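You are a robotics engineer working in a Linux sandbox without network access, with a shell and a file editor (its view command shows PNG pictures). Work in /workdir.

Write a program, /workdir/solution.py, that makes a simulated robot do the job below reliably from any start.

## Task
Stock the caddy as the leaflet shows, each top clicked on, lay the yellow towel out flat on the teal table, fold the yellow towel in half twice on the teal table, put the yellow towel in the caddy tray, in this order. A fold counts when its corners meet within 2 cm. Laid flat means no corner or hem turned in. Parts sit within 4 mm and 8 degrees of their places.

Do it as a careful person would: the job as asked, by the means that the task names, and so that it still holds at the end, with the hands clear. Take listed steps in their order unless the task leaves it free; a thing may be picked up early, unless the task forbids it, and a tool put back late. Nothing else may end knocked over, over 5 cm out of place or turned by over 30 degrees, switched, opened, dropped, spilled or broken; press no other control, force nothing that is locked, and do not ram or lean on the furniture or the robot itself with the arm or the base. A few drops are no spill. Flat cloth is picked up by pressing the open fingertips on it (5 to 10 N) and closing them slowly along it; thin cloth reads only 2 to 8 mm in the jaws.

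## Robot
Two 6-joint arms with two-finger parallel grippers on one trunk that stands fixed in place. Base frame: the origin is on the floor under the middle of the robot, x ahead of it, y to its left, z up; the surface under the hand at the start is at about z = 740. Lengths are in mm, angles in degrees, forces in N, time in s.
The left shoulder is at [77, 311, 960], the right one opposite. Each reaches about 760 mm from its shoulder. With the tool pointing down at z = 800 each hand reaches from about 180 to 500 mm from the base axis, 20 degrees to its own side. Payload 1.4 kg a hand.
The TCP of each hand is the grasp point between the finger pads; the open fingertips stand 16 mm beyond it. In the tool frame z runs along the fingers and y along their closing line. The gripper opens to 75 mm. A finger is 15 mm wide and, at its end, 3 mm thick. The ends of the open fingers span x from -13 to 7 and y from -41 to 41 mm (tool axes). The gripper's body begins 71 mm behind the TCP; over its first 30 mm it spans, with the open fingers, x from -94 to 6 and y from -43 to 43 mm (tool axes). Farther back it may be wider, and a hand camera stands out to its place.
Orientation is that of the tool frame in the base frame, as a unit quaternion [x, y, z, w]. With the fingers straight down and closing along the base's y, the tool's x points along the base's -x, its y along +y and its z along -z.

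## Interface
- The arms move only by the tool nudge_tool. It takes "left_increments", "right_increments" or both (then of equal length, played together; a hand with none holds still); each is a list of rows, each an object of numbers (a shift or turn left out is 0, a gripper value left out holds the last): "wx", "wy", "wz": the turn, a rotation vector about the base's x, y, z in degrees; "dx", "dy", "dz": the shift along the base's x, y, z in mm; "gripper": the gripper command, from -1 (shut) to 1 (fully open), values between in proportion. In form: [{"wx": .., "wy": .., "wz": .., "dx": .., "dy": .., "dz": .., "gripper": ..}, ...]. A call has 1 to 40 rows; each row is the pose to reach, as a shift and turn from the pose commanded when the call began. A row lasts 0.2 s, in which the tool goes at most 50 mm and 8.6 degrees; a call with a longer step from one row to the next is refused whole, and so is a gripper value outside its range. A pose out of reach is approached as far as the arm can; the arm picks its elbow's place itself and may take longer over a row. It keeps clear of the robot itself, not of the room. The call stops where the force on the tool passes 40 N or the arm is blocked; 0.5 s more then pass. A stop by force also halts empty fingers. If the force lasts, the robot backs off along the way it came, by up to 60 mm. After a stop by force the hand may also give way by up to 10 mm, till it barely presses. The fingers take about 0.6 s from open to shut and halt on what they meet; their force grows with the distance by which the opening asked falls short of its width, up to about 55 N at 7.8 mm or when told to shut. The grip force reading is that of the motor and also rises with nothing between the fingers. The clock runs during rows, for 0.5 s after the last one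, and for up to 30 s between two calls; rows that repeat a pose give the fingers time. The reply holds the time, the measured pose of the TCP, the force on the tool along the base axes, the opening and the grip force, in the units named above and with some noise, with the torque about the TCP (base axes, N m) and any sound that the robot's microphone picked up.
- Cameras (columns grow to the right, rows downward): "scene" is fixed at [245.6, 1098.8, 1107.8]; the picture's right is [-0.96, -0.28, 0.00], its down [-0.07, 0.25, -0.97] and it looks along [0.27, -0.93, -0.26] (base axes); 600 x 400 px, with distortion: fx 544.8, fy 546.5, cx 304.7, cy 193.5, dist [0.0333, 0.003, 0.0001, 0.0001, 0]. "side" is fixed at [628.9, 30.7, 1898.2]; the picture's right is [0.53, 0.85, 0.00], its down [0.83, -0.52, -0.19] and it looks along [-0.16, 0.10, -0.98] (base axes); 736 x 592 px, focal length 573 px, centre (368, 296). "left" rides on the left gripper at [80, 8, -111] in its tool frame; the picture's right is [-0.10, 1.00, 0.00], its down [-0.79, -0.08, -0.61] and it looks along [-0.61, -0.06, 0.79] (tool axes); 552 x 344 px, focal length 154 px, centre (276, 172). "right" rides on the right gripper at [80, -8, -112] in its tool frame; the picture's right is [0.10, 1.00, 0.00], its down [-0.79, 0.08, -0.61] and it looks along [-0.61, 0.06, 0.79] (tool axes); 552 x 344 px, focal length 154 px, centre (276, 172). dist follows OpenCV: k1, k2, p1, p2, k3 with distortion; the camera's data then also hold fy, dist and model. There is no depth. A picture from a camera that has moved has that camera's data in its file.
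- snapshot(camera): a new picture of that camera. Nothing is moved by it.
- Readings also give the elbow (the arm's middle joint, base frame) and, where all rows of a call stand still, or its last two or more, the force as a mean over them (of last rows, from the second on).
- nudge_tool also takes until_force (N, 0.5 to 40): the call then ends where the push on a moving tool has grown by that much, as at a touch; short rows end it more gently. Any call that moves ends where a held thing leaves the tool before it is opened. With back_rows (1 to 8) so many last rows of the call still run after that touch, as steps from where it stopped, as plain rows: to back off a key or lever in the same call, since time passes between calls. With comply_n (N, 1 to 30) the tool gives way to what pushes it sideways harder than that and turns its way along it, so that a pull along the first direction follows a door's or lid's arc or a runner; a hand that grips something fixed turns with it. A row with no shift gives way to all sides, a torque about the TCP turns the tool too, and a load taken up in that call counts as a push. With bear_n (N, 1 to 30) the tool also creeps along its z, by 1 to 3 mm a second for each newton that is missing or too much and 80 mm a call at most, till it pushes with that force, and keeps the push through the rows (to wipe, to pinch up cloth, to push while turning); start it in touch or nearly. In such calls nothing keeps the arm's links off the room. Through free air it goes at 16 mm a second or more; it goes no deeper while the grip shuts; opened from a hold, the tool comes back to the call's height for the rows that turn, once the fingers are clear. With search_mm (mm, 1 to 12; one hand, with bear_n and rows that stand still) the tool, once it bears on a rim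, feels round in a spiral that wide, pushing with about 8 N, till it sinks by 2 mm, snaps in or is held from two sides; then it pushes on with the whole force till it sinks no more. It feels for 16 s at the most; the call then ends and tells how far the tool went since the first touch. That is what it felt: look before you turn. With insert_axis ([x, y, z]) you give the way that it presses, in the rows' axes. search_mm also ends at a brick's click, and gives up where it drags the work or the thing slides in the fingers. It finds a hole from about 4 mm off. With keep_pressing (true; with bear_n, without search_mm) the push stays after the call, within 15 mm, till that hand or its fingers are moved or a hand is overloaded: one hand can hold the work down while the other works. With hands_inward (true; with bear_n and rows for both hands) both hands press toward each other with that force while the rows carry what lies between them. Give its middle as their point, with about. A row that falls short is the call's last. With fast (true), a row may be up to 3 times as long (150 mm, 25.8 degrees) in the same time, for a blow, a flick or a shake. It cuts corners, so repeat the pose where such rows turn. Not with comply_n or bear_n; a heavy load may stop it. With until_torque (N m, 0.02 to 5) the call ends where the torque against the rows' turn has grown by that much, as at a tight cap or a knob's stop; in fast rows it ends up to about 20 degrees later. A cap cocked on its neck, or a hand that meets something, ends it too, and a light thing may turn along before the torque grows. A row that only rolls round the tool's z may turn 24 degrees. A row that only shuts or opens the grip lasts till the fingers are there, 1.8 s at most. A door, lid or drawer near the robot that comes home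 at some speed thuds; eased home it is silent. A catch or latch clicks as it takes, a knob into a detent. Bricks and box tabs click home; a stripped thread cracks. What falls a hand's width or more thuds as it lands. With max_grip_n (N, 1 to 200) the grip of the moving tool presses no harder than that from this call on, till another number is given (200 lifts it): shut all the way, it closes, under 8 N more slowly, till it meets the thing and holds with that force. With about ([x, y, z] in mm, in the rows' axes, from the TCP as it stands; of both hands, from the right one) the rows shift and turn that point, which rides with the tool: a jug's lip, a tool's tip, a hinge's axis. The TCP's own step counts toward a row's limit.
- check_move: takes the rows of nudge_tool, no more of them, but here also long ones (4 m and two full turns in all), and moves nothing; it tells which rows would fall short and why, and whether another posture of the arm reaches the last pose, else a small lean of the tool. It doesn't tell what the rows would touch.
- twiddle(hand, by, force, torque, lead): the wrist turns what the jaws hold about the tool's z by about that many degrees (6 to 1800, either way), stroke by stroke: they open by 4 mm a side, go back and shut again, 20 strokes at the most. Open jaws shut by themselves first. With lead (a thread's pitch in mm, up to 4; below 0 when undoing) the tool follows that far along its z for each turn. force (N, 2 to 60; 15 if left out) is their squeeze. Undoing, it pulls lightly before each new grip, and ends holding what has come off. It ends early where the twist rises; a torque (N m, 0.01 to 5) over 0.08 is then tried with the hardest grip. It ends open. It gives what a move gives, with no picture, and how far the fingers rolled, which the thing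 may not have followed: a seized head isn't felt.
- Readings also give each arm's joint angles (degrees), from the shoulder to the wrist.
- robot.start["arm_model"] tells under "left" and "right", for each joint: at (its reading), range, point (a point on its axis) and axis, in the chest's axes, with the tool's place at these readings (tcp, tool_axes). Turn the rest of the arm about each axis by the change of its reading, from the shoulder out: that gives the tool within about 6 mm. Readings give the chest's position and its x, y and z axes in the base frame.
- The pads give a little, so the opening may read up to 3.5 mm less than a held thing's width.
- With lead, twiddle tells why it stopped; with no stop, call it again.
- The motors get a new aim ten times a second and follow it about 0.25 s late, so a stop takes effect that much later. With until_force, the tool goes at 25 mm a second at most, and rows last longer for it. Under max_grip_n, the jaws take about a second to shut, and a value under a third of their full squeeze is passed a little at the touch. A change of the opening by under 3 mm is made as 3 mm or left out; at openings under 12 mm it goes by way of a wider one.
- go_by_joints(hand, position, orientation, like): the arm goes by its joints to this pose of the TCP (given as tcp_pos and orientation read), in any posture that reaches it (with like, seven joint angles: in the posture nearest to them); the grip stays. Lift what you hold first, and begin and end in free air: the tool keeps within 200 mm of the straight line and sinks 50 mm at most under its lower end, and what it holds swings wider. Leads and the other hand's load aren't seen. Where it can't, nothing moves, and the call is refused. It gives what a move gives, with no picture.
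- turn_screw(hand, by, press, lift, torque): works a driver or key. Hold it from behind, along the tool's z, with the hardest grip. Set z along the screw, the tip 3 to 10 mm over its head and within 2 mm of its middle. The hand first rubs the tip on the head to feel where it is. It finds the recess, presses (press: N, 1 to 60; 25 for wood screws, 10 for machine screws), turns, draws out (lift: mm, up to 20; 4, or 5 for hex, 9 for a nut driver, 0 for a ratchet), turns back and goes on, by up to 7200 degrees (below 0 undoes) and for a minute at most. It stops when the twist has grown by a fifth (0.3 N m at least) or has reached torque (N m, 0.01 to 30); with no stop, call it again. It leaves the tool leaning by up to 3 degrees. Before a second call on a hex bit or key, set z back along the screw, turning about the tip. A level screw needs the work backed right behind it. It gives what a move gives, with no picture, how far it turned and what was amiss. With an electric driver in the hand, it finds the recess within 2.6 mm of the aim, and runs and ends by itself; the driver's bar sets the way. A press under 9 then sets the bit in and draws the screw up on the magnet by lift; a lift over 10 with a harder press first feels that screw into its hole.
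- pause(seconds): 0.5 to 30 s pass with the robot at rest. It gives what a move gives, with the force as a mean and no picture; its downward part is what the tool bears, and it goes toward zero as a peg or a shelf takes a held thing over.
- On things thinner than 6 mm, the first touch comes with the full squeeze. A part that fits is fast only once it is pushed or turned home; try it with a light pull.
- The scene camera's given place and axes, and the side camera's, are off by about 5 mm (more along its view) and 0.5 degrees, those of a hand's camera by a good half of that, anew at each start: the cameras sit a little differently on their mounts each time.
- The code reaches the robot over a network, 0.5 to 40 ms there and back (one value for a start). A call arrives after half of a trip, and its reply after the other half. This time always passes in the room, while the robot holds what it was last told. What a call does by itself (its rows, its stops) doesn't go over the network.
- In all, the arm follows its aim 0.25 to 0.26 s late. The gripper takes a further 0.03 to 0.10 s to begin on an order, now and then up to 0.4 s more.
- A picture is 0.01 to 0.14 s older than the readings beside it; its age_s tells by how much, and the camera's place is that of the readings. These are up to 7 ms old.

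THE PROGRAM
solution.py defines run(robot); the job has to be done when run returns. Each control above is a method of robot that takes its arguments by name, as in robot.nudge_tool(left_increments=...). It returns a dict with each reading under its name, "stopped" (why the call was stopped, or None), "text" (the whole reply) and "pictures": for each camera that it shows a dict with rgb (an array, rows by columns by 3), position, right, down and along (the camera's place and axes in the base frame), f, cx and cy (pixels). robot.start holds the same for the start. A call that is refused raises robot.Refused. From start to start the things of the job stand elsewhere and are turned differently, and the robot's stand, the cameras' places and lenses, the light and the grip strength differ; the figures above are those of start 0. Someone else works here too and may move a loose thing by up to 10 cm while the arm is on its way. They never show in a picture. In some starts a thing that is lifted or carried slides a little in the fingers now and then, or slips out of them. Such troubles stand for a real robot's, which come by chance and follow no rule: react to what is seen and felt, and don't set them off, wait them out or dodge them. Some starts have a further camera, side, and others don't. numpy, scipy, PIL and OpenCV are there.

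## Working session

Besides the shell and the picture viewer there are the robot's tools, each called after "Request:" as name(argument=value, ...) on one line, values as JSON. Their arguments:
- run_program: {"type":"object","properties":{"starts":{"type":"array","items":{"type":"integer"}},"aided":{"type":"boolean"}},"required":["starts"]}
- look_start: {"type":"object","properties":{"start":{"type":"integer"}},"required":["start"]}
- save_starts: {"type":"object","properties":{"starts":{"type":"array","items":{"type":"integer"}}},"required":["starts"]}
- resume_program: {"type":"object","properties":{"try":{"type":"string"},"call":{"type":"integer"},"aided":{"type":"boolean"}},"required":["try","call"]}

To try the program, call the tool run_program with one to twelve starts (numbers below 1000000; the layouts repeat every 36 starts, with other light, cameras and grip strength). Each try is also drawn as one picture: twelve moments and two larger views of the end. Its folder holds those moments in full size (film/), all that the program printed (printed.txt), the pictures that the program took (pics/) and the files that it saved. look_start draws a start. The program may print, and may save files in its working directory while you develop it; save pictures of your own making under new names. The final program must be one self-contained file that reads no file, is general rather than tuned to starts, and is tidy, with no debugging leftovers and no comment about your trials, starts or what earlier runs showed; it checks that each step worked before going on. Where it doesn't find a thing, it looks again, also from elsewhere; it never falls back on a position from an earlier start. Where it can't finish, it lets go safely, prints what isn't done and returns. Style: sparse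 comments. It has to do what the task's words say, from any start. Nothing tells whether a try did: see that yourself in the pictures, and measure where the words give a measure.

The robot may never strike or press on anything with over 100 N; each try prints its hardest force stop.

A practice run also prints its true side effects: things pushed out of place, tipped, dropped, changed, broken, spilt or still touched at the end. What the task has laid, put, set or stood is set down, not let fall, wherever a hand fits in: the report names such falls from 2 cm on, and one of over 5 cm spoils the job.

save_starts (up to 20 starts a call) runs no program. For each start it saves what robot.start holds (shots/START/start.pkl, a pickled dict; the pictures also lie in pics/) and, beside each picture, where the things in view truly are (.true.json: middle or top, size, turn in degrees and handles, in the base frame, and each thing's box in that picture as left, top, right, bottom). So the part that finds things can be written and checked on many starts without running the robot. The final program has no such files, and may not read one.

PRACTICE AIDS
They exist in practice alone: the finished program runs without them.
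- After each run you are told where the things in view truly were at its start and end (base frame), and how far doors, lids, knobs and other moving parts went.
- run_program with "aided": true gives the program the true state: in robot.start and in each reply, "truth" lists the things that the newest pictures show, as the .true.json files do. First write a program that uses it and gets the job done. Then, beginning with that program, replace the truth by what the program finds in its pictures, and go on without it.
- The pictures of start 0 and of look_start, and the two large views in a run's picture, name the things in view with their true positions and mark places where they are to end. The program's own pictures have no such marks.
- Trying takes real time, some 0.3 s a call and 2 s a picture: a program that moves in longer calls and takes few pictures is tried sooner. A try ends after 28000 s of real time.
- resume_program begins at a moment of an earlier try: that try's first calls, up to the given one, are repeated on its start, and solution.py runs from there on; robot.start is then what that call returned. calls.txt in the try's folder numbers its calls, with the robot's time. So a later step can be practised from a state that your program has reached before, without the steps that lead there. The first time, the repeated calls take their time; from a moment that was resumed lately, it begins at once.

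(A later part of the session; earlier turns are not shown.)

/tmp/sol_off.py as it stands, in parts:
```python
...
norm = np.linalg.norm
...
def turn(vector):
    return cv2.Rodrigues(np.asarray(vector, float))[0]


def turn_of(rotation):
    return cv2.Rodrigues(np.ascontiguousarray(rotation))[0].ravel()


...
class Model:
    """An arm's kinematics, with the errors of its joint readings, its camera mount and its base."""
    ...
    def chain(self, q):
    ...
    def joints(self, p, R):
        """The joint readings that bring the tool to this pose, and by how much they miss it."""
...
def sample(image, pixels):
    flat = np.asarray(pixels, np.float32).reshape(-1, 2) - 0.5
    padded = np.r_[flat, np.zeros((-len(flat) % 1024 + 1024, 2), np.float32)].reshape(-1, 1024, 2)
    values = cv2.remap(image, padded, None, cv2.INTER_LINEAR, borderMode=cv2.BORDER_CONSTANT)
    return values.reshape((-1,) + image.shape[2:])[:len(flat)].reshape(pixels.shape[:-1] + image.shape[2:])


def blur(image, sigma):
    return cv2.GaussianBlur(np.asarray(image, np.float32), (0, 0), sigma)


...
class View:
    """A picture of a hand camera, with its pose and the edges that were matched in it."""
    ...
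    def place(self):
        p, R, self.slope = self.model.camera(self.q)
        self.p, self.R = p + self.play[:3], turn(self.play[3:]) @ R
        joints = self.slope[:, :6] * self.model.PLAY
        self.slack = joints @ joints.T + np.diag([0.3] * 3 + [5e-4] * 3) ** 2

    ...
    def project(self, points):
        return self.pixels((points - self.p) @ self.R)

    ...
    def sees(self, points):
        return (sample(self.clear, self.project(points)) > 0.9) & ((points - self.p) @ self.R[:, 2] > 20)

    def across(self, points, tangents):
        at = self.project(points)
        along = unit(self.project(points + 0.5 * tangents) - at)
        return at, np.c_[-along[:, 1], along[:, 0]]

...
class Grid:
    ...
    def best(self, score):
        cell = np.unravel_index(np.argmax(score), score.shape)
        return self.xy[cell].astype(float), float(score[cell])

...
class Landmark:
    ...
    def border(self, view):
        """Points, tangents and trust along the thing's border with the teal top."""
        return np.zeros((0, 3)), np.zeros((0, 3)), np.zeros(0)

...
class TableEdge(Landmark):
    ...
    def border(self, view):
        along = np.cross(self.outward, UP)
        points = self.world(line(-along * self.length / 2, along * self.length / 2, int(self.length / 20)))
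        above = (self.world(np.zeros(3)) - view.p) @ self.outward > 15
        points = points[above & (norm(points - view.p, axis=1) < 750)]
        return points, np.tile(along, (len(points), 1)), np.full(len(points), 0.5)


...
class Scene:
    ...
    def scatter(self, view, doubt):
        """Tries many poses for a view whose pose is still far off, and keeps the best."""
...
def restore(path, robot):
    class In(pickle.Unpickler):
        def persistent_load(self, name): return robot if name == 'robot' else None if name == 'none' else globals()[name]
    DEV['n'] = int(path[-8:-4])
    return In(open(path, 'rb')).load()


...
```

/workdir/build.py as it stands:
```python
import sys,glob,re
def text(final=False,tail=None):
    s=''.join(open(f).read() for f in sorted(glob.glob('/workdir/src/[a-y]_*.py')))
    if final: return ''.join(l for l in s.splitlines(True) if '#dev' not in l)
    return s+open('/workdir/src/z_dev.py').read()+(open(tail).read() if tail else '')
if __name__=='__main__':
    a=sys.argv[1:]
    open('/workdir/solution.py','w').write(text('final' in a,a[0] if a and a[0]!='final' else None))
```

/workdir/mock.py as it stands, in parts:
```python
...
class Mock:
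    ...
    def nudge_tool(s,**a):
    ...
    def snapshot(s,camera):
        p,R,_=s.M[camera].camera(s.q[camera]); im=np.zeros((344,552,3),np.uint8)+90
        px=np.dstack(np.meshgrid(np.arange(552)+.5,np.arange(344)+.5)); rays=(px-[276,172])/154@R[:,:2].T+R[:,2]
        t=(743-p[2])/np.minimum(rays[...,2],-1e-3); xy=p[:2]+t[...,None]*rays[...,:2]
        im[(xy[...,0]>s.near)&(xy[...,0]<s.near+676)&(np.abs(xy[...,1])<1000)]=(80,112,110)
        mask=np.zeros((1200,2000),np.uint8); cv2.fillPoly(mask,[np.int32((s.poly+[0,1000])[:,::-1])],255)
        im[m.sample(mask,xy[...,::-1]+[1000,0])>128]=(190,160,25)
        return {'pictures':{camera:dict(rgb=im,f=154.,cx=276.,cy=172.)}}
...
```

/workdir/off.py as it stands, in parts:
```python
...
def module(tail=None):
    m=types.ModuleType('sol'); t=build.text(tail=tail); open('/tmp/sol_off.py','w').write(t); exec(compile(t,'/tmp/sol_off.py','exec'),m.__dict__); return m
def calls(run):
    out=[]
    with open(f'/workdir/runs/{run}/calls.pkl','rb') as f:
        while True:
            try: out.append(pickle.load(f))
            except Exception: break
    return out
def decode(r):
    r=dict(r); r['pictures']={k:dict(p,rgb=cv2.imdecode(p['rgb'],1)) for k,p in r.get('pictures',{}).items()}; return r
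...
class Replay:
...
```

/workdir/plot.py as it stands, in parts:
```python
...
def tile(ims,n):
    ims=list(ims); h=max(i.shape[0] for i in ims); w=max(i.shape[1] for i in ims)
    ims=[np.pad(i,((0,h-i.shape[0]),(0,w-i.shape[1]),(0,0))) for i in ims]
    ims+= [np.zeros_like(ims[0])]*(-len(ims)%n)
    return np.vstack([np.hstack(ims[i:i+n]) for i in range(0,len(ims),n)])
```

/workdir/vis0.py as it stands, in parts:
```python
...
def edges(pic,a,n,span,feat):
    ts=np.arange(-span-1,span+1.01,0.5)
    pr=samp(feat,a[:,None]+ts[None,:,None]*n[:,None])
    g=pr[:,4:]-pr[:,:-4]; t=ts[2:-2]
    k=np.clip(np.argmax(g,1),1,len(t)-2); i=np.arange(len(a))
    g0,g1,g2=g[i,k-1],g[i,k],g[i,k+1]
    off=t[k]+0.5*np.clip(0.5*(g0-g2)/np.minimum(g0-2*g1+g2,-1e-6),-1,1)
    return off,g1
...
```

```bash
cd /workdir; cat > t39.py <<'E'
import off,numpy as np,sys,glob,os
m=off.module()
np.set_printoptions(precision=1,suppress=True,linewidth=200)
for run in sys.argv[1:]:
    c=off.calls(run); st=off.decode(c[0][2])
    M={s:m.Model(st,s) for s in ('left','right')}
    rd=dict(st); out=[]
    for n,(name,a,r) in enumerate(c):
        if name=='snapshot' and a['camera'] in M:
            s=a['camera']; p=r['pictures'][s]; q=np.radians(rd[s+'_joint angles'])[m.Model.JOINTS]
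            P,R=M[s].chain(q)[:2]
            d=p['position']-(P+R@M[s].mount); ang=np.degrees(np.linalg.norm(m.turn_of(np.column_stack([p[k] for k in ('right','down','along')])@(R@M[s].mount_axes).T)))
            out.append((np.linalg.norm(d),ang))
            if np.linalg.norm(d)>2 or ang>0.5: print(run,n,s,d,round(ang,2),rd[s+'_joint angles'],rd[s+'_contact_force'])
        elif 'refused' not in r: rd.update(r)
    print(run,len(out),np.percentile(out,[50,90,99],axis=0).T)
E
python3 t39.py 011_start102 011_start4 011_start20
```

```text
011_start102 68 [[0.5 1.  1.6]
 [0.1 0.2 0.2]]
011_start4 12 right [-0.8 -2.1 -0.4] 0.03 [47.5, -0.9, 0.0, 124.1, 44.1, 97.2, -57.6] [1.6, 1.4, 0.9]
011_start4 196 right [ 1.8 -1.3  0.6] 0.08 [-35.3, 28.9, 0.0, 79.6, 57.3, 53.9, 65.2] [1.7, -1.4, 1.7]
011_start4 178 [[0.6 1.  2. ]
 [0.1 0.2 0.2]]
011_start20 12 right [ 1.8 -2.  -0.3] 0.08 [48.0, -1.5, 0.0, 124.8, 44.0, 97.4, -57.2] [1.0, 1.0, 0.3]
011_start20 179 right [1.5 1.5 0.4] 0.16 [-27.9, 3.8, 0.0, 107.5, 69.2, 62.1, 66.5] [4.4, -4.0, 2.5]
011_start20 178 [[0.6 1.  1.8]
 [0.1 0.2 0.3]]
```

```bash
cd /workdir; cat > t40.py <<'E'
import off,numpy as np,sys
m=off.module()
np.set_printoptions(precision=1,suppress=True,linewidth=200)
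run='011_start102'
rb=off.Replay(run,m); c=rb.c
S=m.restore(f'runs/{run}/state_0140.pkl',rb); arm=S.cell.right
M0=m.Model(rb.start,'right'); M0.errors[:]=0
rd=dict(c[141][2])
for n in range(142,166):
    name,a,r=c[n]
    if name!='nudge_tool': continue
    q0=np.radians(rd['right_joint angles'])[m.Model.JOINTS]; p,R=M0.chain(q0)[:2]
    row=a['right_increments'][-1]
    P=p+[row[k] for k in ('dx','dy','dz')]; Rr=m.turn(np.radians([row[k] for k in ('wx','wy','wz')]))@R
    q,miss=M0.joints(P,Rr)
    print(n,'cmd(from reading)',np.degrees(q),round(miss,1),'read',np.array(r['right_joint angles'])[m.Model.JOINTS],r['right_contact_force'],round(r['time']-rd['time'],1),len(a['right_increments']))
    rd=r
E
python3 t40.py
```

```text
142 cmd(from reading) [29.8 72.6 29.6 72.7 86.8  2.5] 0.0 read [29.8 70.9 30.5 72.2 86.7  2.3] [-12.2, -7.6, 0.3] 3.9 17
144 cmd(from reading) [30.4 65.7 42.6 51.5 86.8  2.6] 0.0 read [30.2 69.4 40.8 53.2 86.7  2.7] [14.1, 7.9, -2.5] 2.2 4
146 cmd(from reading) [28.8 66.5 42.1 66.6 86.8 16.2] 0.0 read [29.3 65.4 41.4 66.9 87.4 16.3] [5.0, 1.6, -0.6] 2.7 6
148 cmd(from reading) [28.8 76.7 30.4 67.9 86.7 16.3] 0.0 read [29.  74.4 33.9 66.1 86.8 16.5] [-14.4, -8.0, 0.2] 1.6 5
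150 cmd(from reading) [28.8 64.9 43.7 65.9 86.8 16.3] 0.0 read [28.9 67.5 41.5 67.2 86.8 16.5] [10.8, 5.7, -0.1] 1.0 2
151 cmd(from reading) [29.5 56.9 59.3 43.6 86.8  2.5] 0.0 read [29.  56.3 58.6 43.1 86.5  2.3] [4.6, 1.4, 0.5] 2.6 6
153 cmd(from reading) [29.9 65.  44.4 65.5 86.7  2.3] 0.0 read [29.9 63.6 46.8 64.5 86.3  2.2] [1.2, -0.3, 0.7] 2.4 5
155 cmd(from reading) [30.  76.2 31.3 67.5 86.7  2.5] 0.0 read [30.  74.2 30.9 66.4 86.7  2.3] [-11.4, -6.6, 3.4] 1.7 5
157 cmd(from reading) [29.9 63.7 42.5 65.2 86.7  2.2] 0.0 read [29.9 67.8 40.7 68.3 86.7  2.1] [11.7, 6.1, -0.1] 1.0 2
158 cmd(from reading) [30.9 64.3 44.9 50.5 86.8  2.5] 0.0 read [30.9 62.6 47.  48.8 86.9  2.6] [3.8, 2.0, -0.1] 2.3 5
160 cmd(from reading) [29.9 50.9 70.3 38.5 86.8  2.5] 0.0 read [30.1 51.2 69.4 38.2 86.8  2.5] [5.2, 3.4, 0.5] 2.2 4
162 cmd(from reading) [29.9 54.8 72.6 32.3 86.8  2.4] 0.0 read [29.8 54.3 72.8 32.6 86.8  2.3] [-0.4, 0.5, 1.5] 1.5 4
164 cmd(from reading) [29.8 50.4 70.5 38.8 86.8  2.3] 0.0 read [29.8 50.8 71.1 38.6 86.8  2.2] [-1.2, -0.4, -1.5] 1.1 2
165 cmd(from reading) [29.8 65.  44.3 65.6 86.7  2.3] 0.0 read [29.8 63.7 45.9 64.6 86.6  2.5] [-11.7, -6.4, -0.4] 2.0 4
```

```bash
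cd /workdir; cat > t41.py <<'E'
import off,numpy as np,sys,glob,os,plot,cv2
np.set_printoptions(precision=1,suppress=True,linewidth=200)
S={}
for d in sorted(glob.glob('runs/01[01]_*'))+sorted(glob.glob('runs/009_*')):
    run=os.path.basename(d); c=off.calls(run)
    for n in range(1,len(c)-1):
        name,a,r=c[n]
        if name=='nudge_tool' and 'refused' not in r and c[n+1][0]=='snapshot':
            for s in ('left','right'):
                if s+'_increments' in a and r[s+'_grip_width']>12:
                    f=np.linalg.norm(r[s+'_contact_force']); e=r[s+'_joint angles'][3]
                    S.setdefault(s,[]).append((e,f))
                    if f>7: print(run,n,s,'elbow',e,'F',r[s+'_contact_force'],'z',r[s+'_tcp_pos'][2],'w',r[s+'_grip_width'],'rows',len(a[s+'_increments']))
cv2.imwrite('v/a.png',plot.scatter([np.array(v).T for v in S.values()],size=(900,500),yl=(0,18)))
E
python3 t41.py | cut -c1-150 | head -70
```

```text
010_start10 25 right elbow 106.0 F [-1.4, -0.6, 9.0] z 757.5 w 39.8 rows 9
010_start10 35 right elbow 116.1 F [0.2, 0.0, 8.6] z 758.4 w 44.9 rows 9
010_start10 45 right elbow 117.3 F [-0.7, 0.6, 9.7] z 758.4 w 27.7 rows 9
010_start10 55 right elbow 122.8 F [-1.0, 0.1, 8.9] z 758.8 w 49.9 rows 9
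010_start11 25 right elbow 115.9 F [-0.6, -0.2, 9.0] z 758.3 w 59.8 rows 9
010_start11 35 right elbow 114.8 F [-0.6, -0.6, 9.4] z 758.6 w 39.7 rows 9
010_start11 45 right elbow 112.8 F [-0.7, -0.5, 8.4] z 758.6 w 39.5 rows 8
010_start11 55 right elbow 117.8 F [-0.2, -1.4, 7.3] z 754.9 w 45.0 rows 9
010_start18 25 right elbow 103.8 F [-0.4, -0.7, 9.7] z 757.9 w 35.6 rows 8
010_start18 32 right elbow 90.3 F [-7.7, 0.5, 0.0] z 851.2 w 75.0 rows 11
010_start18 35 right elbow 101.1 F [0.3, -0.3, 9.1] z 757.4 w 39.8 rows 9
010_start18 45 right elbow 105.8 F [0.0, -0.2, 8.9] z 757.5 w 40.0 rows 9
010_start18 55 right elbow 106.1 F [1.6, -1.3, 9.6] z 756.8 w 59.6 rows 9
010_start24 25 right elbow 80.8 F [-1.9, 0.3, 7.9] z 755.9 w 59.8 rows 9
010_start24 35 right elbow 82.8 F [1.7, -0.5, 7.5] z 756.4 w 39.9 rows 9
010_start24 55 right elbow 99.0 F [-0.8, 0.4, 7.4] z 757.2 w 45.1 rows 9
010_start29 13 left elbow 81.9 F [-7.6, 1.8, -2.7] z 937.8 w 75.0 rows 31
010_start29 25 right elbow 78.9 F [0.7, -0.7, 8.4] z 759.7 w 59.8 rows 9
010_start29 35 right elbow 78.6 F [0.3, -0.9, 9.7] z 759.7 w 39.9 rows 9
010_start29 45 right elbow 77.4 F [0.0, -0.1, 8.9] z 759.5 w 39.6 rows 9
010_start29 52 right elbow 58.0 F [-10.0, 5.0, -0.9] z 854.8 w 74.5 rows 9
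010_start29 55 right elbow 87.8 F [-0.5, 0.0, 8.5] z 754.6 w 44.9 rows 10
010_start32 10 left elbow 97.6 F [-7.5, 1.9, -0.4] z 898.2 w 75.0 rows 13
010_start32 25 right elbow 96.4 F [-0.9, 0.6, 8.9] z 759.3 w 28.0 rows 9
010_start32 35 right elbow 104.3 F [-0.4, -0.7, 11.1] z 761.4 w 50.0 rows 10
010_start32 45 right elbow 104.4 F [0.0, -0.6, 8.8] z 762.0 w 36.2 rows 9
010_start32 55 right elbow 93.7 F [-0.1, -0.3, 8.8] z 759.6 w 39.8 rows 9
010_start34 10 left elbow 97.9 F [-6.7, 2.6, -0.9] z 897.1 w 75.1 rows 13
010_start34 25 right elbow 114.1 F [1.1, 0.3, 7.9] z 754.2 w 44.9 rows 8
010_start34 35 right elbow 110.3 F [-1.7, -0.6, 8.9] z 757.8 w 28.6 rows 9
010_start34 45 right elbow 118.8 F [-0.5, 0.2, 9.3] z 757.0 w 49.6 rows 9
010_start34 55 right elbow 118.9 F [1.4, -1.6, 10.6] z 756.0 w 35.7 rows 9
010_start4 25 right elbow 85.3 F [0.6, -0.7, 10.9] z 756.4 w 36.0 rows 9
010_start4 35 right elbow 77.2 F [3.0, -0.4, 10.3] z 758.0 w 40.3 rows 9
010_start4 45 right elbow 85.1 F [3.4, -0.8, 9.6] z 757.4 w 40.0 rows 9
010_start4 55 right elbow 79.3 F [-0.4, -1.4, 9.7] z 757.6 w 59.4 rows 9
010_start5 25 right elbow 91.4 F [2.8, -0.8, 8.8] z 757.6 w 39.6 rows 9
010_start5 35 right elbow 95.7 F [-0.6, 0.2, 9.0] z 756.9 w 40.0 rows 9
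010_start5 45 right elbow 98.0 F [-0.6, 1.0, 8.3] z 758.3 w 45.0 rows 9
010_start5 55 right elbow 91.3 F [0.8, 1.5, 7.7] z 759.1 w 27.9 rows 9
010_start7 25 right elbow 106.4 F [-0.8, -0.2, 9.1] z 757.8 w 36.0 rows 8
010_start7 35 right elbow 106.7 F [-1.3, 0.8, 9.4] z 756.9 w 39.7 rows 8
010_start7 45 right elbow 110.1 F [-1.0, -0.6, 10.8] z 757.3 w 39.8 rows 9
010_start7 55 right elbow 113.5 F [-2.6, -0.2, 10.1] z 756.6 w 59.0 rows 8
010_start8 13 left elbow 82.9 F [6.3, -3.1, 1.9] z 937.9 w 74.9 rows 31
010_start8 25 right elbow 122.3 F [0.4, 0.8, 10.8] z 756.8 w 36.0 rows 8
010_start8 35 right elbow 120.5 F [-2.9, 0.3, 9.2] z 758.0 w 40.2 rows 9
010_start8 45 right elbow 125.1 F [-0.5, 0.4, 8.9] z 757.6 w 39.9 rows 9
010_start8 55 right elbow 122.1 F [-1.3, -0.5, 9.1] z 757.6 w 59.8 rows 9
010_start9 16 left elbow 69.8 F [7.4, -3.7, 1.4] z 929.6 w 75.1 rows 21
010_start9 25 right elbow 101.3 F [-0.6, -0.3, 9.2] z 759.0 w 50.0 rows 8
010_start9 35 right elbow 99.2 F [-1.0, 0.7, 8.3] z 758.5 w 35.8 rows 9
010_start9 45 right elbow 87.4 F [-0.4, 0.8, 8.5] z 757.6 w 39.4 rows 9
010_start9 55 right elbow 88.0 F [-0.7, 0.3, 7.9] z 757.7 w 39.8 rows 9
011_start1 32 left elbow 98.3 F [-6.8, 3.1, -1.1] z 832.6 w 38.6 rows 6
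011_start1 106 left elbow 62.8 F [10.6, -7.4, 0.0] z 827.6 w 73.1 rows 19
011_start1 108 left elbow 67.1 F [6.9, -5.7, -0.4] z 792.8 w 73.1 rows 4
011_start102 142 right elbow 30.5 F [-12.2, -7.6, 0.3] z 813.9 w 75.0 rows 17
011_start102 144 right elbow 40.8 F [14.1, 7.9, -2.5] z 782.1 w 75.0 rows 4
011_start102 148 right elbow 33.9 F [-14.4, -8.0, 0.2] z 768.5 w 75.0 rows 5
011_start102 155 right elbow 30.9 F [-11.4, -6.6, 3.4] z 782.1 w 75.0 rows 5
011_start102 165 right elbow 45.9 F [-11.7, -6.4, -0.4] z 808.7 w 75.0 rows 4
011_start107 44 left elbow 59.7 F [12.1, -5.2, -0.5] z 808.0 w 44.6 rows 7
011_start107 68 left elbow 56.0 F [6.1, -3.9, 0.5] z 778.3 w 71.0 rows 5
011_start107 152 left elbow 33.7 F [-11.7, 5.5, -2.6] z 989.3 w 74.5 rows 19
011_start107 181 left elbow 32.9 F [-10.1, 3.3, -4.8] z 994.4 w 75.1 rows 21
011_start107 181 right elbow 45.2 F [9.6, 1.0, 3.8] z 989.1 w 74.8 rows 21
011_start107 210 left elbow 40.4 F [-10.4, 2.4, -5.0] z 986.3 w 74.5 rows 19
011_start107 210 right elbow 36.8 F [-9.8, -2.2, -5.6] z 989.9 w 74.5 rows 19
011_start107 219 right elbow 68.6 F [-8.8, -0.7, -3.7] z 995.3 w 74.5 rows 19Exception ignored on flushing sys.stdout:
BrokenPipeError: [Errno 32] Broken pipe
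```

View /workdir/v/a.png

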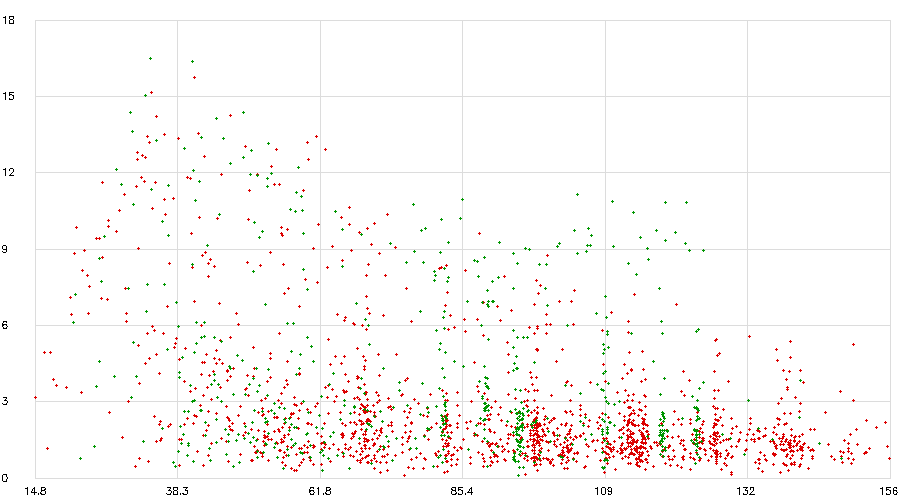

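```bash
cd /workdir; cat > tail_ring.py <<'E'
def trial(robot):
    def snap():
        p = robot.snapshot(camera='right')['pictures']['right']
        rgb = p['rgb'].astype(float); g = (rgb[..., 1] > 1.25 * rgb[..., 2]) & (rgb[..., 1] > 1.2 * rgb[..., 0]); g[230:] = 0; g[:, :200] = 0; g[:, 350:] = 0
        ys, xs = np.nonzero(g)
        return 'lid px %.1f %.1f age %.3f pos %s along %s' % (xs.mean(), ys.mean(), p['age_s'], p['position'], np.array(p['along']) * 100)
    print(snap())
    for k in range(8):
        t = time.process_time()
        while time.process_time() - t < 0.06: pass
        print(' busy', snap())
    for k in range(6):
        r = robot.pause(seconds=0.5)
        print(r['time'], r['right_joint angles'], r['right_contact_force'], snap())
    for dz in (-30, 30):
        r = robot.nudge_tool(right_increments=[{'dz': dz * k / 8} for k in range(1, 9)])
        print('slow', r['time'], r['right_joint angles'], r['right_contact_force'], snap())
        r = robot.pause(seconds=0.5)
        print(r['time'], r['right_joint angles'], r['right_contact_force'], snap())
E
python3 build.py tail_ring.py; head -c 600 runs/011_start102/calls.txt; sed -n 140,146p runs/011_start102/calls.txt | cut -c1-150
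```

```text
1 2.4 s nudge_tool
2 2.4 s snapshot
3 2.5 s snapshot
4 5.2 s nudge_tool
5 5.2 s snapshot
6 5.2 s snapshot
7 10.0 s nudge_tool
8 10.0 s snapshot
9 10.1 s snapshot
10 13.2 s nudge_tool
11 13.2 s snapshot
12 13.2 s snapshot
13 20.0 s nudge_tool
14 20.0 s snapshot
15 20.0 s snapshot
16 24.8 s nudge_tool
17 24.8 s snapshot
18 24.8 s snapshot
19 27.2 s nudge_tool
20 27.2 s snapshot
21 27.2 s snapshot
22 36.0 s nudge_tool
23 39.2 s nudge_tool
24 39.2 s snapshot
25 40.8 s nudge_tool
26 40.8 s snapshot
27 41.8 s nudge_tool
28 43.8 s nudge_tool
29 43.8 s snapshot
30 44.7 s nudge_tool
31 46.8 s nudge_too140 172.4 s snapshot
141 177.7 s nudge_tool
142 181.6 s nudge_tool
143 181.6 s snapshot
144 183.8 s nudge_tool
145 183.8 s snapshot
146 186.5 s nudge_tool
```

Request:
resume_program(try="011_start102", call=142, aided=true)

```text
start 102: the program ran to its end; ended at 195 s after 29 calls; force stops 0; side effects: none; picture: runs/012_start102/film.png
truly, at the start (base frame, mm): wax tin middle [238.0, 92.0, 760.0], turned 7.0 degrees; wax applicator middle [524.0, 107.0, 759.0], turned 37.0 degrees; polish bottle middle [372.0, 14.0, 789.0], turned -22.0 degrees; wax tin lid middle [495.0, -51.0, 746.0], turned 5.0 degrees; polish cap middle [441.0, 79.0, 750.0], turned 159.0 degrees; applicator grip middle [298.0, -86.0, 754.0], turned -91.0 degrees; yellow towel middle [356.0, -255.0, 761.0], its own corners [[359.0, -258.0, 743.0], [312.0, -403.0, 743.0], [435.0, -331.0, 743.0], [401.0, -117.0, 743.0]], 37% lying open; teal table top [491.0, 0.0, 740.0], turned -90.0 degrees; caddy tray top [320.0, 340.0, 748.0], turned -90.0 degrees; waxing caddy middle [320.0, 305.0, 755.0], turned -90.0 degrees
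truly, at the end (base frame, mm): wax tin middle [248.0, 193.0, 768.0], turned -2.0 degrees; wax applicator middle [321.0, 192.0, 767.0], turned 6.0 degrees; polish bottle middle [391.0, 192.0, 797.0], turned 3.0 degrees; wax tin lid middle [495.0, -51.0, 746.0], turned 5.0 degrees; polish cap middle [391.0, 192.0, 842.0], turned 170.0 degrees; applicator grip middle [321.0, 192.0, 790.0], turned -145.0 degrees; yellow towel middle [356.0, -255.0, 761.0], its own corners [[359.0, -258.0, 743.0], [312.0, -403.0, 743.0], [435.0, -331.0, 743.0], [401.0, -117.0, 743.0]], 37% lying open; teal table top [491.0, 0.0, 740.0], turned -90.0 degrees; caddy tray top [320.0, 340.0, 748.0], turned -90.0 degrees; waxing caddy middle [320.0, 305.0, 755.0], turned -90.0 degrees; leaflet middle [681.0, 421.0, 873.0], turned -99.0 degrees; wheel cleaner bottle middle [750.0, -390.0, 846.0], turned -80.0 degrees
lid px 273.5 163.2 age 0.032 pos [417.1 -93.2 915. ] along [ 56.5  41.5 -71.4]
 busy lid px 273.7 163.6 age 0.042 pos [417.5 -93.1 917.4] along [ 57.   41.8 -70.8]
 busy lid px 273.6 164.6 age 0.045 pos [417.7 -93.  917.7] along [ 57.1  41.9 -70.6]
 busy lid px 273.7 166.4 age 0.035 pos [417.7 -93.  917.4] along [ 57.1  41.9 -70.6]
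 busy lid px 273.3 168.9 age 0.038 pos [417.7 -93.2 916.6] along [ 57.   41.8 -70.8]
 busy lid px 273.1 172.2 age 0.028 pos [417.5 -93.3 915.8] along [ 56.9  41.7 -70.9]
 busy lid px 272.8 174.0 age 0.042 pos [418.5 -92.6 914.6] along [ 57.3  42.  -70.4]
 busy lid px 273.2 175.1 age 0.032 pos [419.2 -92.1 911.4] along [ 57.5  42.  -70.2]
 busy lid px 273.0 175.7 age 0.035 pos [419.5 -92.  909.6] along [ 57.5  42.1 -70.2]
183.3 [29.8, 71.3, 0.0, 30.5, 70.8, 86.7, 2.3] [-12.3, -6.5, -0.7] lid px 275.5 149.6 age 0.032 pos [419.8 -91.9 909.7] along [ 57.6  42.1 -70. ]
184.3 [29.8, 71.3, 0.0, 30.0, 70.7, 86.7, 2.3] [-10.8, -6.8, -1.2] lid px 276.0 135.3 age 0.028 pos [421.  -91.2 910.7] along [ 58.1  42.4 -69.5]
185.4 [29.8, 71.3, 0.0, 30.0, 70.7, 86.7, 2.3] [-11.5, -6.2, -1.3] lid px 276.1 134.9 age 0.048 pos [421.  -91.2 910.7] along [ 58.1  42.4 -69.5]
186.4 [29.8, 71.3, 0.0, 30.0, 70.7, 86.7, 2.3] [-11.6, -6.4, -0.6] lid px 276.0 134.9 age 0.045 pos [421.1 -91.2 910.6] along [ 58.1  42.4 -69.4]
187.4 [29.8, 71.3, 0.0, 30.0, 70.7, 86.7, 2.3] [-10.6, -6.2, 0.0] lid px 275.8 135.0 age 0.041 pos [421.1 -91.2 910.6] along [ 58.1  42.4 -69.4]
188.5 [29.8, 71.3, 0.0, 29.9, 70.7, 86.7, 2.3] [-12.4, -6.1, -1.1] lid px 275.8 135.3 age 0.038 pos [421.1 -91.1 910.6] along [ 58.1  42.4 -69.4]
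slow 190.6 [29.8, 74.4, 0.0, 33.8, 67.6, 86.7, 2.3] [2.6, 2.4, -0.4] lid px 276.2 163.1 age 0.034 pos [416.2 -94.4 873.6] along [ 54.   40.  -74.1]
191.6 [29.8, 74.4, 0.0, 33.8, 67.6, 86.7, 2.3] [3.2, 2.5, -0.8] lid px 276.2 163.2 age 0.041 pos [416.2 -94.4 873.7] along [ 54.   40.  -74.1]
slow 193.8 [29.8, 72.3, 0.0, 30.1, 70.0, 86.7, 2.3] [-28.1, -15.9, -2.9] lid px 276.4 143.0 age 0.048 pos [421.3 -91.3 901.3] along [ 57.6  42.1 -70. ]
194.8 [29.8, 72.8, 0.0, 31.6, 69.8, 86.7, 2.3] [-29.4, -17.3, -4.9] lid px 276.0 149.6 age 0.044 pos [417.9 -92.8 893.6] along [ 55.7  41.  -72.2]
```

```bash
cd /workdir; cat > t42.py <<'E'
import off,cv2,numpy as np,plot
c=off.calls('012_start102')
ims=[]
for n,(name,a,r) in enumerate(c):
    if name=='snapshot':
        im=off.decode(r)['pictures']['right']['rgb'][...,::-1].copy(); cv2.putText(im,str(n),(5,20),0,.7,(0,0,255),2); ims.append(im)
print(len(ims))
cv2.imwrite('v/a.png',plot.tile([ims[k] for k in (0,8,9,10,15,17)],3))
for n in (10,12,22,26): print(c[n][2]['text'][-420:]); print()
E
python3 t42.py; ls runs/012_start102/film
```

```text
19
5, 810.3]
right_orientation: [-0.239, 0.968, 0.046, 0.055]
right_contact_force: [-12.3, -6.5, -0.7]
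right_mean force: [-12.39, -7.15, -0.63]
right_ft_torque: [0.16, -0.29, 0.0]
right_grip_width: 75.0
right_gripper_force: 0.0
right_joint angles: [29.8, 71.3, 0.0, 30.5, 70.8, 86.7, 2.3]
right_elbow: [294.1, -166.1, 1045.0]
chest position: [0.1, 0.2, 959.9]
chest axes: [[1.0, 0.0, 0.0], [0.0, 1.0, 0.0], [0.0, 0.0, 1.0]]

5, 812.0]
right_orientation: [-0.239, 0.968, 0.047, 0.059]
right_contact_force: [-10.8, -6.8, -1.2]
right_mean force: [-11.93, -6.68, -0.6]
right_ft_torque: [0.13, -0.32, 0.02]
right_grip_width: 75.0
right_gripper_force: 0.0
right_joint angles: [29.8, 71.3, 0.0, 30.0, 70.7, 86.7, 2.3]
right_elbow: [294.1, -166.1, 1045.0]
chest position: [0.1, 0.2, 959.9]
chest axes: [[1.0, 0.0, 0.0], [0.0, 1.0, 0.0], [0.0, 0.0, 1.0]]

ation: [-0.238, 0.97, 0.038, 0.028]
right_contact_force: [2.6, 2.4, -0.4]
right_ft_torque: [-0.05, 0.03, -0.01]
right_grip_width: 75.0
right_gripper_force: 0.1
right_joint angles: [29.8, 74.4, 0.0, 33.8, 67.6, 86.7, 2.3]
right_elbow: [298.1, -164.2, 1031.1]
right joints allow a turn about the tool's z of: [120.0, -120.0]
chest position: [0.1, 0.2, 959.9]
chest axes: [[1.0, 0.0, 0.0], [0.0, 1.0, 0.0], [0.0, 0.0, 1.0]]

: [-0.238, 0.969, 0.046, 0.056]
right_contact_force: [-28.1, -15.9, -2.9]
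right_ft_torque: [0.22, -0.45, -0.01]
right_grip_width: 75.0
right_gripper_force: 0.1
right_joint angles: [29.8, 72.3, 0.0, 30.1, 70.0, 86.7, 2.3]
right_elbow: [296.0, -165.0, 1039.9]
right joints allow a turn about the tool's z of: [120.0, -120.0]
chest position: [0.1, 0.2, 959.9]
chest axes: [[1.0, 0.0, 0.0], [0.0, 1.0, 0.0], [0.0, 0.0, 1.0]]

00_0s.png
01_13s.png
02_36s.png
03_47s.png
04_61s.png
05_77s.png
06_89s.png
07_109s.png
08_126s.png
09_149s.png
10_178s.png
11_195s.png
```

View /workdir/v/a.png

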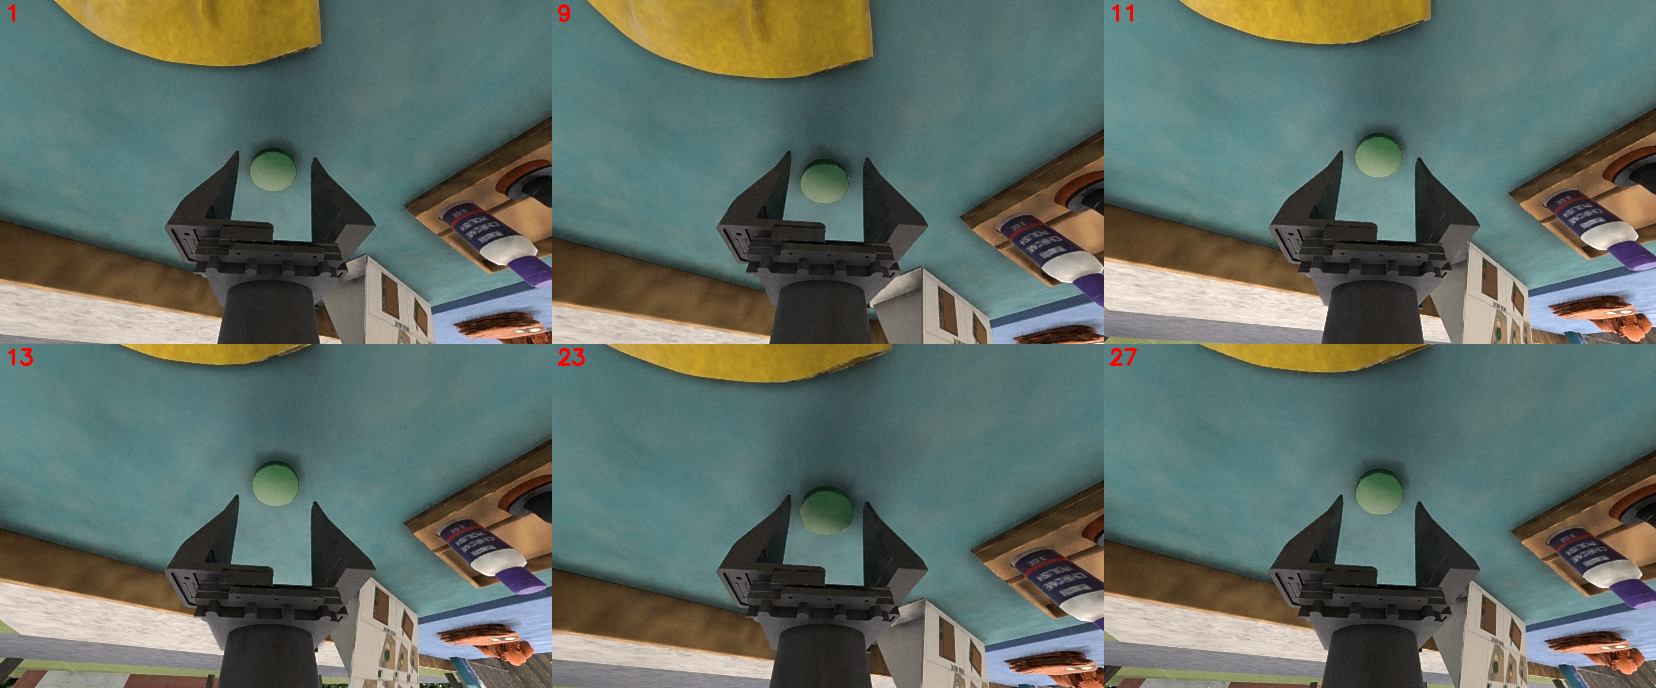

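View /workdir/runs/012_start102/film.png

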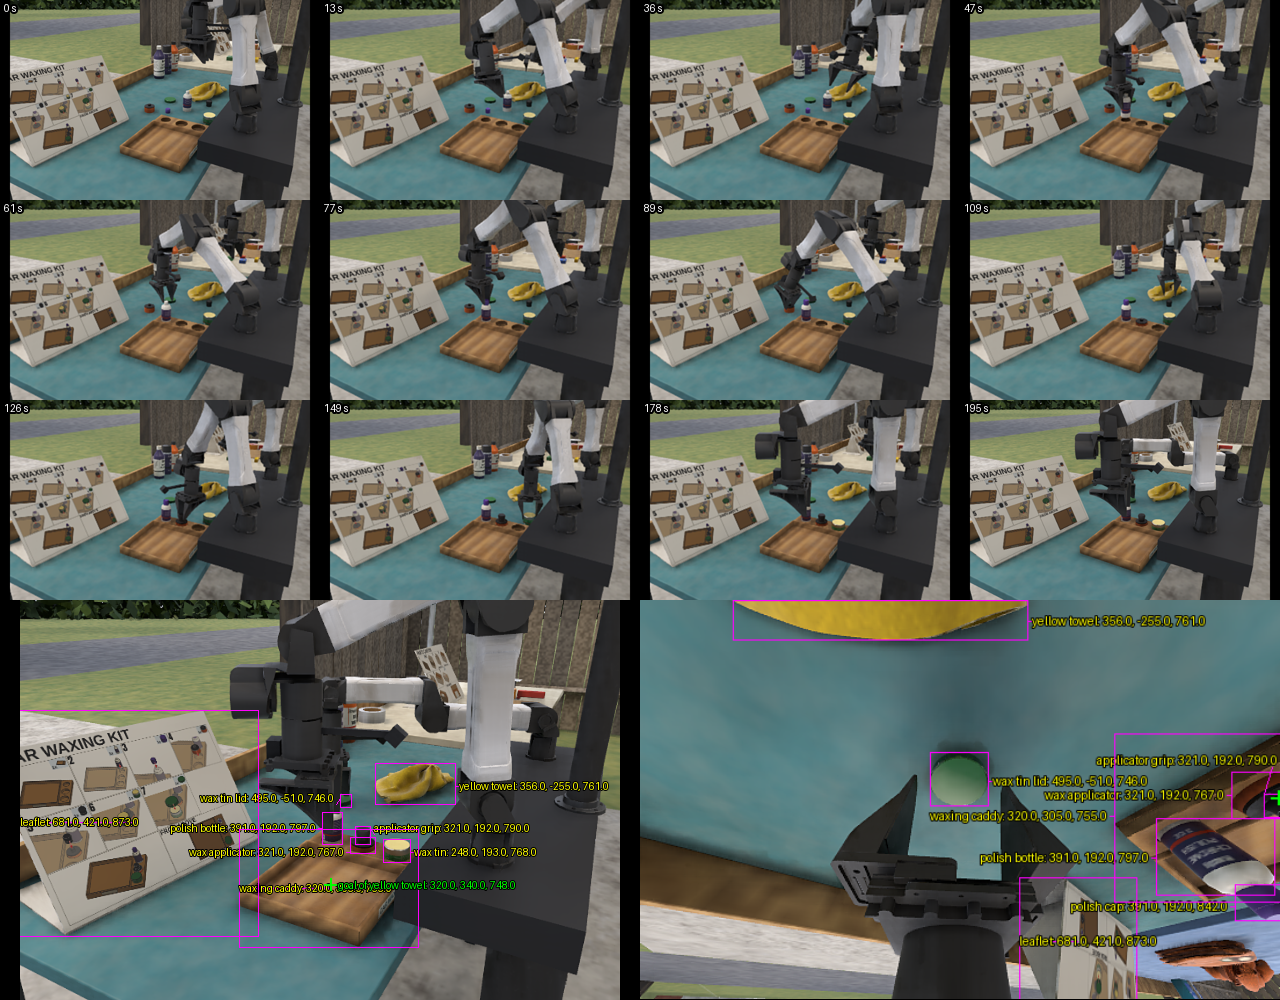

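```bash
cd /workdir; grep -n "checkpoint flatten" runs/011_start107/notes.txt | head -2; awk '/checkpoint flatten/{c++} c>=1 && c<=2' runs/011_start107/notes.txt | cut -c1-230
```

```text
87:[151 184s 319r] checkpoint flatten
109:[180 230s 460r] checkpoint flatten
[151 184s 319r] checkpoint flatten
[152 187s 323r] short ['right hand out of reach, approached as far as the arm can: row 12 (row 12: joint 4 at its end (1 is at the shoulder); short by 18.0 mm and 6.0 degrees)']
[154 187s 324r] shape (525 -208 3) (415 -328 11) (544 -303 20) (596 -102 3) open 0.30 top 66.00 area 0.38
[154 187s 324r] flat? [0. 0. 0. 0.] stray inf area 0.38 None
[154 187s 325r] pair 2.48 [578.1 -64.5] [ 412.9 -329.9] 21.52
[157 193s 333r] agrees [0. 0.]
[157 193s 333r] agrees [0. 0.]
[157 193s 333r] take left yaw -39.31 tilt 43 aligned 0.87 [578.1 -64.5] moved [ 3.1 -4.8] angle 91.32 true 3 at [ 15.2 -32.5   3. ]
[157 193s 333r] take right yaw -24.19 tilt 0 aligned 0.71 [ 412.9 -329.9] moved [ 0.  -1.7] angle 94.59 true 1 at [ 2.5  3.8 11. ]
[159 201s 354r] shut [(3.8, array([8.1, 1.3, 3.5]), array([0.3, 1.4, 8.4])), (2.7, array([ 1. , -5.9,  2. ]), array([-1.3, -0.5,  9.3]))]
[162 202s 363r] taken [('left', 3.5, array([ 571., -103.,   13.])), ('right', 2.7, array([ 434., -310.,    8.]))] (525 -208 3) (424 -305 22) (541 -305 15) (595 -99 10)
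[165 208s 386r] hanging [('left', 3.5, array([297., 119., 377.])), ('right', 2.4, array([ 293., -123.,  374.]))] (308 -19 115) (283 -126 385) (423 -4 185) (293 161 379)
[166 209s 391r] stretch 265.05 262.14 [ 0.1 -1.7  0.5] [0.7 0.7 0.1]
[167 211s 395r] stretch 286.14 283.86 [ 0.6 -1.4 -0.3] [0.7 0.5 0.8]
[168 212s 399r] stretch 307.86 305.08 [ 0.7 -0.5  0.6] [0.5 0.9 1.6]
[169 213s 403r] stretch 329.08 325.21 [ 0.1 -0.8 -0.4] [0.9 1.2 0.6]
[170 215s 408r] stretch 349.21 344.86 [ 0.8 -0.8  0.6] [-0.2  1.   1.1]
[171 216s 412r] stretch 368.86 363.33 [-0.1 -1.5  0.8] [0.4 1.2 1. ]
[172 218s 416r] stretch 387.33 381.88 [-0.5 -1.9  0.6] [0.7 0.5 0.9]
[173 219s 421r] stretch 405.88 399.02 [ 0.5 -1.   0.1] [-0.1 -0.1  1.5]
[176 219s 426r] taut [('left', 3.5, array([296., 127., 376.])), ('right', 2.4, array([ 293., -272.,  377.]))] (289 -72 151) (281 -272 388) (323 -68 209) (300 163 365)
[179 227s 453r] laid [('left', 3.5, array([571., 120.,   6.])), ('right', 2.4, array([ 571., -268.,    7.]))] (348 -76 6) (561 -266 20) (409 -68 3) (546 161 18)
[180 230s 460r] checkpoint flatten
[181 232s 463r] short ['right hand out of reach, approached as far as the arm can: row 7 (row 7: joint 4 at its end (1 is at the shoulder); short by 5.0 mm and 6.0 degrees)']
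[183 232s 465r] shape (348 -77 6) (590 -282 7) (409 -68 3) (551 167 3) open 0.59 top 26.00 area 0.74
[184 234s 467r] short ['left hand out of reach, approached as far as the arm can: row 3 (row 3: joint 4 at its end (1 is at the shoulder); short by 5.0 mm and 7.0 degrees)', 'right hand out of reach, approached as far as the arm c
[184 234s 467r] short ['left hand out of reach, approached as far as the arm can: row 3 (row 3: joint 4 at its end (1 is at the shoulder); short by 5.0 mm and 7.0 degrees)', 'right hand out of reach, approached as far as the arm c
[186 234s 469r] shape (348 -77 6) (590 -282 7) (409 -68 3) (551 167 3) open 0.59 top 26.00 area 0.74
[187 235s 471r] short ['left hand out of reach, approached as far as the arm can: row 3 (row 3: joint 4 at its end (1 is at the shoulder); short by 6.0 mm and 6.0 degrees)', 'right hand out of reach, approached as far as the arm c
[187 235s 471r] short ['left hand out of reach, approached as far as the arm can: row 3 (row 3: joint 4 at its end (1 is at the shoulder); short by 6.0 mm and 6.0 degrees)', 'right hand out of reach, approached as far as the arm c
[189 235s 472r] shape (348 -77 6) (590 -282 7) (409 -68 3) (551 167 3) open 0.59 top 26.00 area 0.75
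[189 235s 472r] flat? [ 50.  429.5 323.8 326.2] stray 29.77 area 0.75 [ 97.2 119.5  90.2  94.8]
[189 235s 472r] pair 2.69 [551.2 172.2] [344.2 -76.8] 10.66
[192 239s 478r] agrees [0. 0.]
[192 239s 478r] agrees [0. 0.]
[192 239s 478r] take left yaw -18.83 tilt 10 aligned 0.97 [551.2 172.2] moved [-0.  -0.7] angle 88.19 true 3 at [ 0.2 -4.4  3. ]
[192 239s 478r] take right yaw -41.17 tilt 0 aligned 0.71 [344.2 -76.8] moved [ 1.2 -1.1] angle 96.21 true 0 at [2.9 1.  6. ]
[194 251s 507r] shut [(5.1, array([4.1, 5.9, 1.3]), array([1.9, 0.3, 7.8])), (5.9, array([-3. , -5.4,  1. ]), array([-1.6, -2.6,  9.1]))]
[197 252s 515r] taken [('left', 5.1, array([544., 139.,   7.])), ('right', 5.4, array([374., -63.,   9.]))] (376 -64 25) (586 -283 7) (408 -67 3) (539 143 8)
[200 257s 533r] hanging [('left', 5.1, array([297., 129., 377.])), ('right', 5.1, array([ 294., -129.,  376.]))] (296 -133 393) (362 -151 97) (287 149 84) (292 129 377)
[201 258s 538r] stretch 280.66 280.35 [ 1.  -0.1  0.8] [4.  3.4 6. ]
[202 260s 542r] stretch 304.35 290.91 [ 0.9 -2.   0.3] [1.3 3.4 0.9]
[205 260s 545r] taut [('left', 5.1, array([298., 125., 379.])), ('right', 5.4, array([ 294., -166.,  377.]))] (295 -168 396) (347 -198 98) (324 124 84) (291 124 379)
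[208 268s 573r] laid [('left', 5.1, array([573., 121.,   7.])), ('right', 5.1, array([ 566., -166.,    6.]))] (570 -164 24) (298 -201 3) (293 127 3) (567 119 8)
```

```bash
cd /workdir; cat > t43.py <<'E'
import off,cv2,numpy as np,plot,sys,glob,pickle
m=off.module()
np.set_printoptions(precision=1,suppress=True,linewidth=200)
out=[]
for run in sys.argv[1:]:
    rb=off.Replay(run,m); c=rb.c
    S=m.restore(sorted(glob.glob(f'runs/{run}/state_*.pkl'))[-1],rb); cell=S.cell; sc=cell.scene
    for n,(name,a,r) in enumerate(c):
        if 'refused' in r: continue
        cell.rig.readings.update({k:v for k,v in r.items() if k!='pictures'})
        if name=='nudge_tool': last=(n,a,r)
        if name=='snapshot' and a['camera'] in('left','right') and n>21:
            arm=getattr(cell,a['camera']); q=arm.q; e=np.degrees(q[2])
            if e>80 and n%4: continue
            if arm.width<12: continue
            v=m.View(arm.model,q,arm.width,off.decode(r)['pictures'][a['camera']])
            pts,tan,_=(np.concatenate(k) for k in zip(*(l.border(v) for l in [sc.caddy,*sc.edges.values()])))
            seen=v.sees(pts)
            if seen.sum()<25: continue
            nor=v.across(pts[seen],tan[seen])[1]; teal=m.blur(v.teal,1.5); best=[]
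            for d in np.arange(-18,18.1,.5):
                v.q=q+np.radians([0,0,0,d,0,0]); v.place(); at=v.project(pts[seen])
                best.append(((m.sample(teal,at+2.5*nor)-m.sample(teal,at-2.5*nor)).mean(),d))
            s,d=max(best)
            out.append((run,n,a['camera'],e,d,s,np.linalg.norm(arm.force),np.degrees(q)))
            if abs(d)>1.4 and s>.2: print(run,n,a['camera'],'q',np.degrees(q),'d',d,'s %.2f'%s,'F',arm.force,'rows',len(last[1].get(a['camera']+'_increments',[])))
pickle.dump(out,open('cache/t43.pkl','wb'))
o=np.array([(x[3],x[4],x[6],x[7][3]) for x in out if x[5]>.2])
cv2.imwrite('v/a.png',plot.tile([plot.scatter([(o[:,0],o[:,1])],'elbow',size=(600,400)),plot.scatter([(o[:,2],o[:,1])],'force',size=(600,400)),plot.scatter([(o[:,3],o[:,1])],'wrist',size=(600,400))],3))
E
python3 t43.py 011_start102 011_start107 011_start109 011_start4 011_start22 011_start20 011_start27 | cut -c1-170 | head -60
```

```text
011_start102 143 right q [29.8 70.9 30.5 72.2 86.7  2.3] d 9.0 s 0.43 F [-12.2  -7.6   0.3] rows 17
011_start102 147 right q [29.3 65.4 41.4 66.9 87.4 16.3] d 1.5 s 0.84 F [ 5.   1.6 -0.6] rows 6
011_start102 156 right q [30.  74.2 30.9 66.4 86.7  2.3] d 10.0 s 0.51 F [-11.4  -6.6   3.4] rows 5
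011_start102 166 right q [29.8 63.7 45.9 64.6 86.6  2.5] d 4.0 s 0.47 F [-11.7  -6.4  -0.4] rows 4
011_start4 297 left q [20.2 56.  22.5 83.6 91.8 40.6] d 1.5 s 0.60 F [-1.1  0.7 -3.1] rows 20
011_start4 326 left q [20.8 52.1 26.7 82.7 92.8 31.6] d 1.5 s 0.62 F [-5.8  2.2 -3.3] rows 22
```

View /workdir/v/a.png

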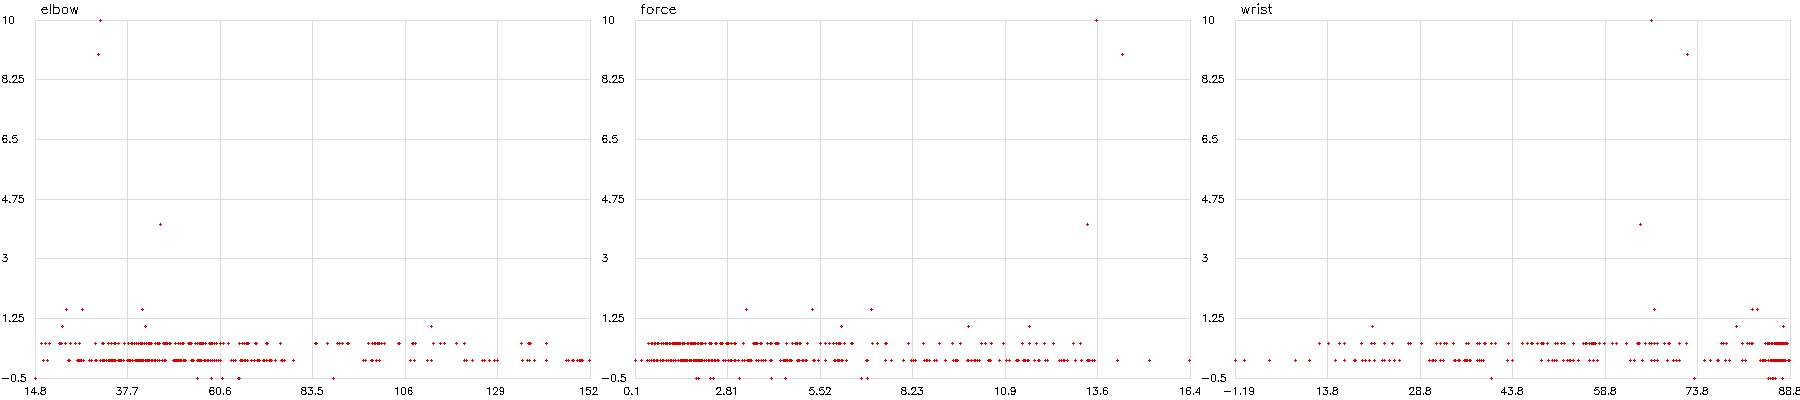

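```bash
cd /workdir; cat > sheet2.py <<'E'
import sys,glob,cv2,plot,os,numpy as np
# usage: sheet2.py pattern cols scale runs...
pat,cols,scale=sys.argv[1],int(sys.argv[2]),float(sys.argv[3]); ims=[]
for run in sys.argv[4:]:
    fs=sorted(f for p in pat.split(',') for f in glob.glob(f'runs/{run}/[0-9][0-9][0-9][0-9]_{p}.png'))
    keep=[f for f,g in zip(fs,fs[1:]+[None]) if not(g and f[-9:]=='shape.png'==g[-9:] and int(os.path.basename(g)[:4])-int(os.path.basename(f)[:4])<5)]
    row=[]
    for f in keep[:cols] if len(sys.argv)>5 else keep:
        im=cv2.resize(cv2.imread(f),None,fx=scale,fy=scale,interpolation=cv2.INTER_AREA)
        cv2.putText(im,run.split('start')[1]+':'+os.path.basename(f)[1:-4],(3,12),0,.42,(255,255,255)); row.append(im)
    if row: ims+=row+[np.zeros_like(row[0])]*(-len(row)%cols)
cv2.imwrite('v/a.png',plot.tile(ims,cols))
E
python3 sheet2.py shape 6 0.7 011_start107 011_start109 011_start4 011_start22 011_start20
```

```text
(no output)
```

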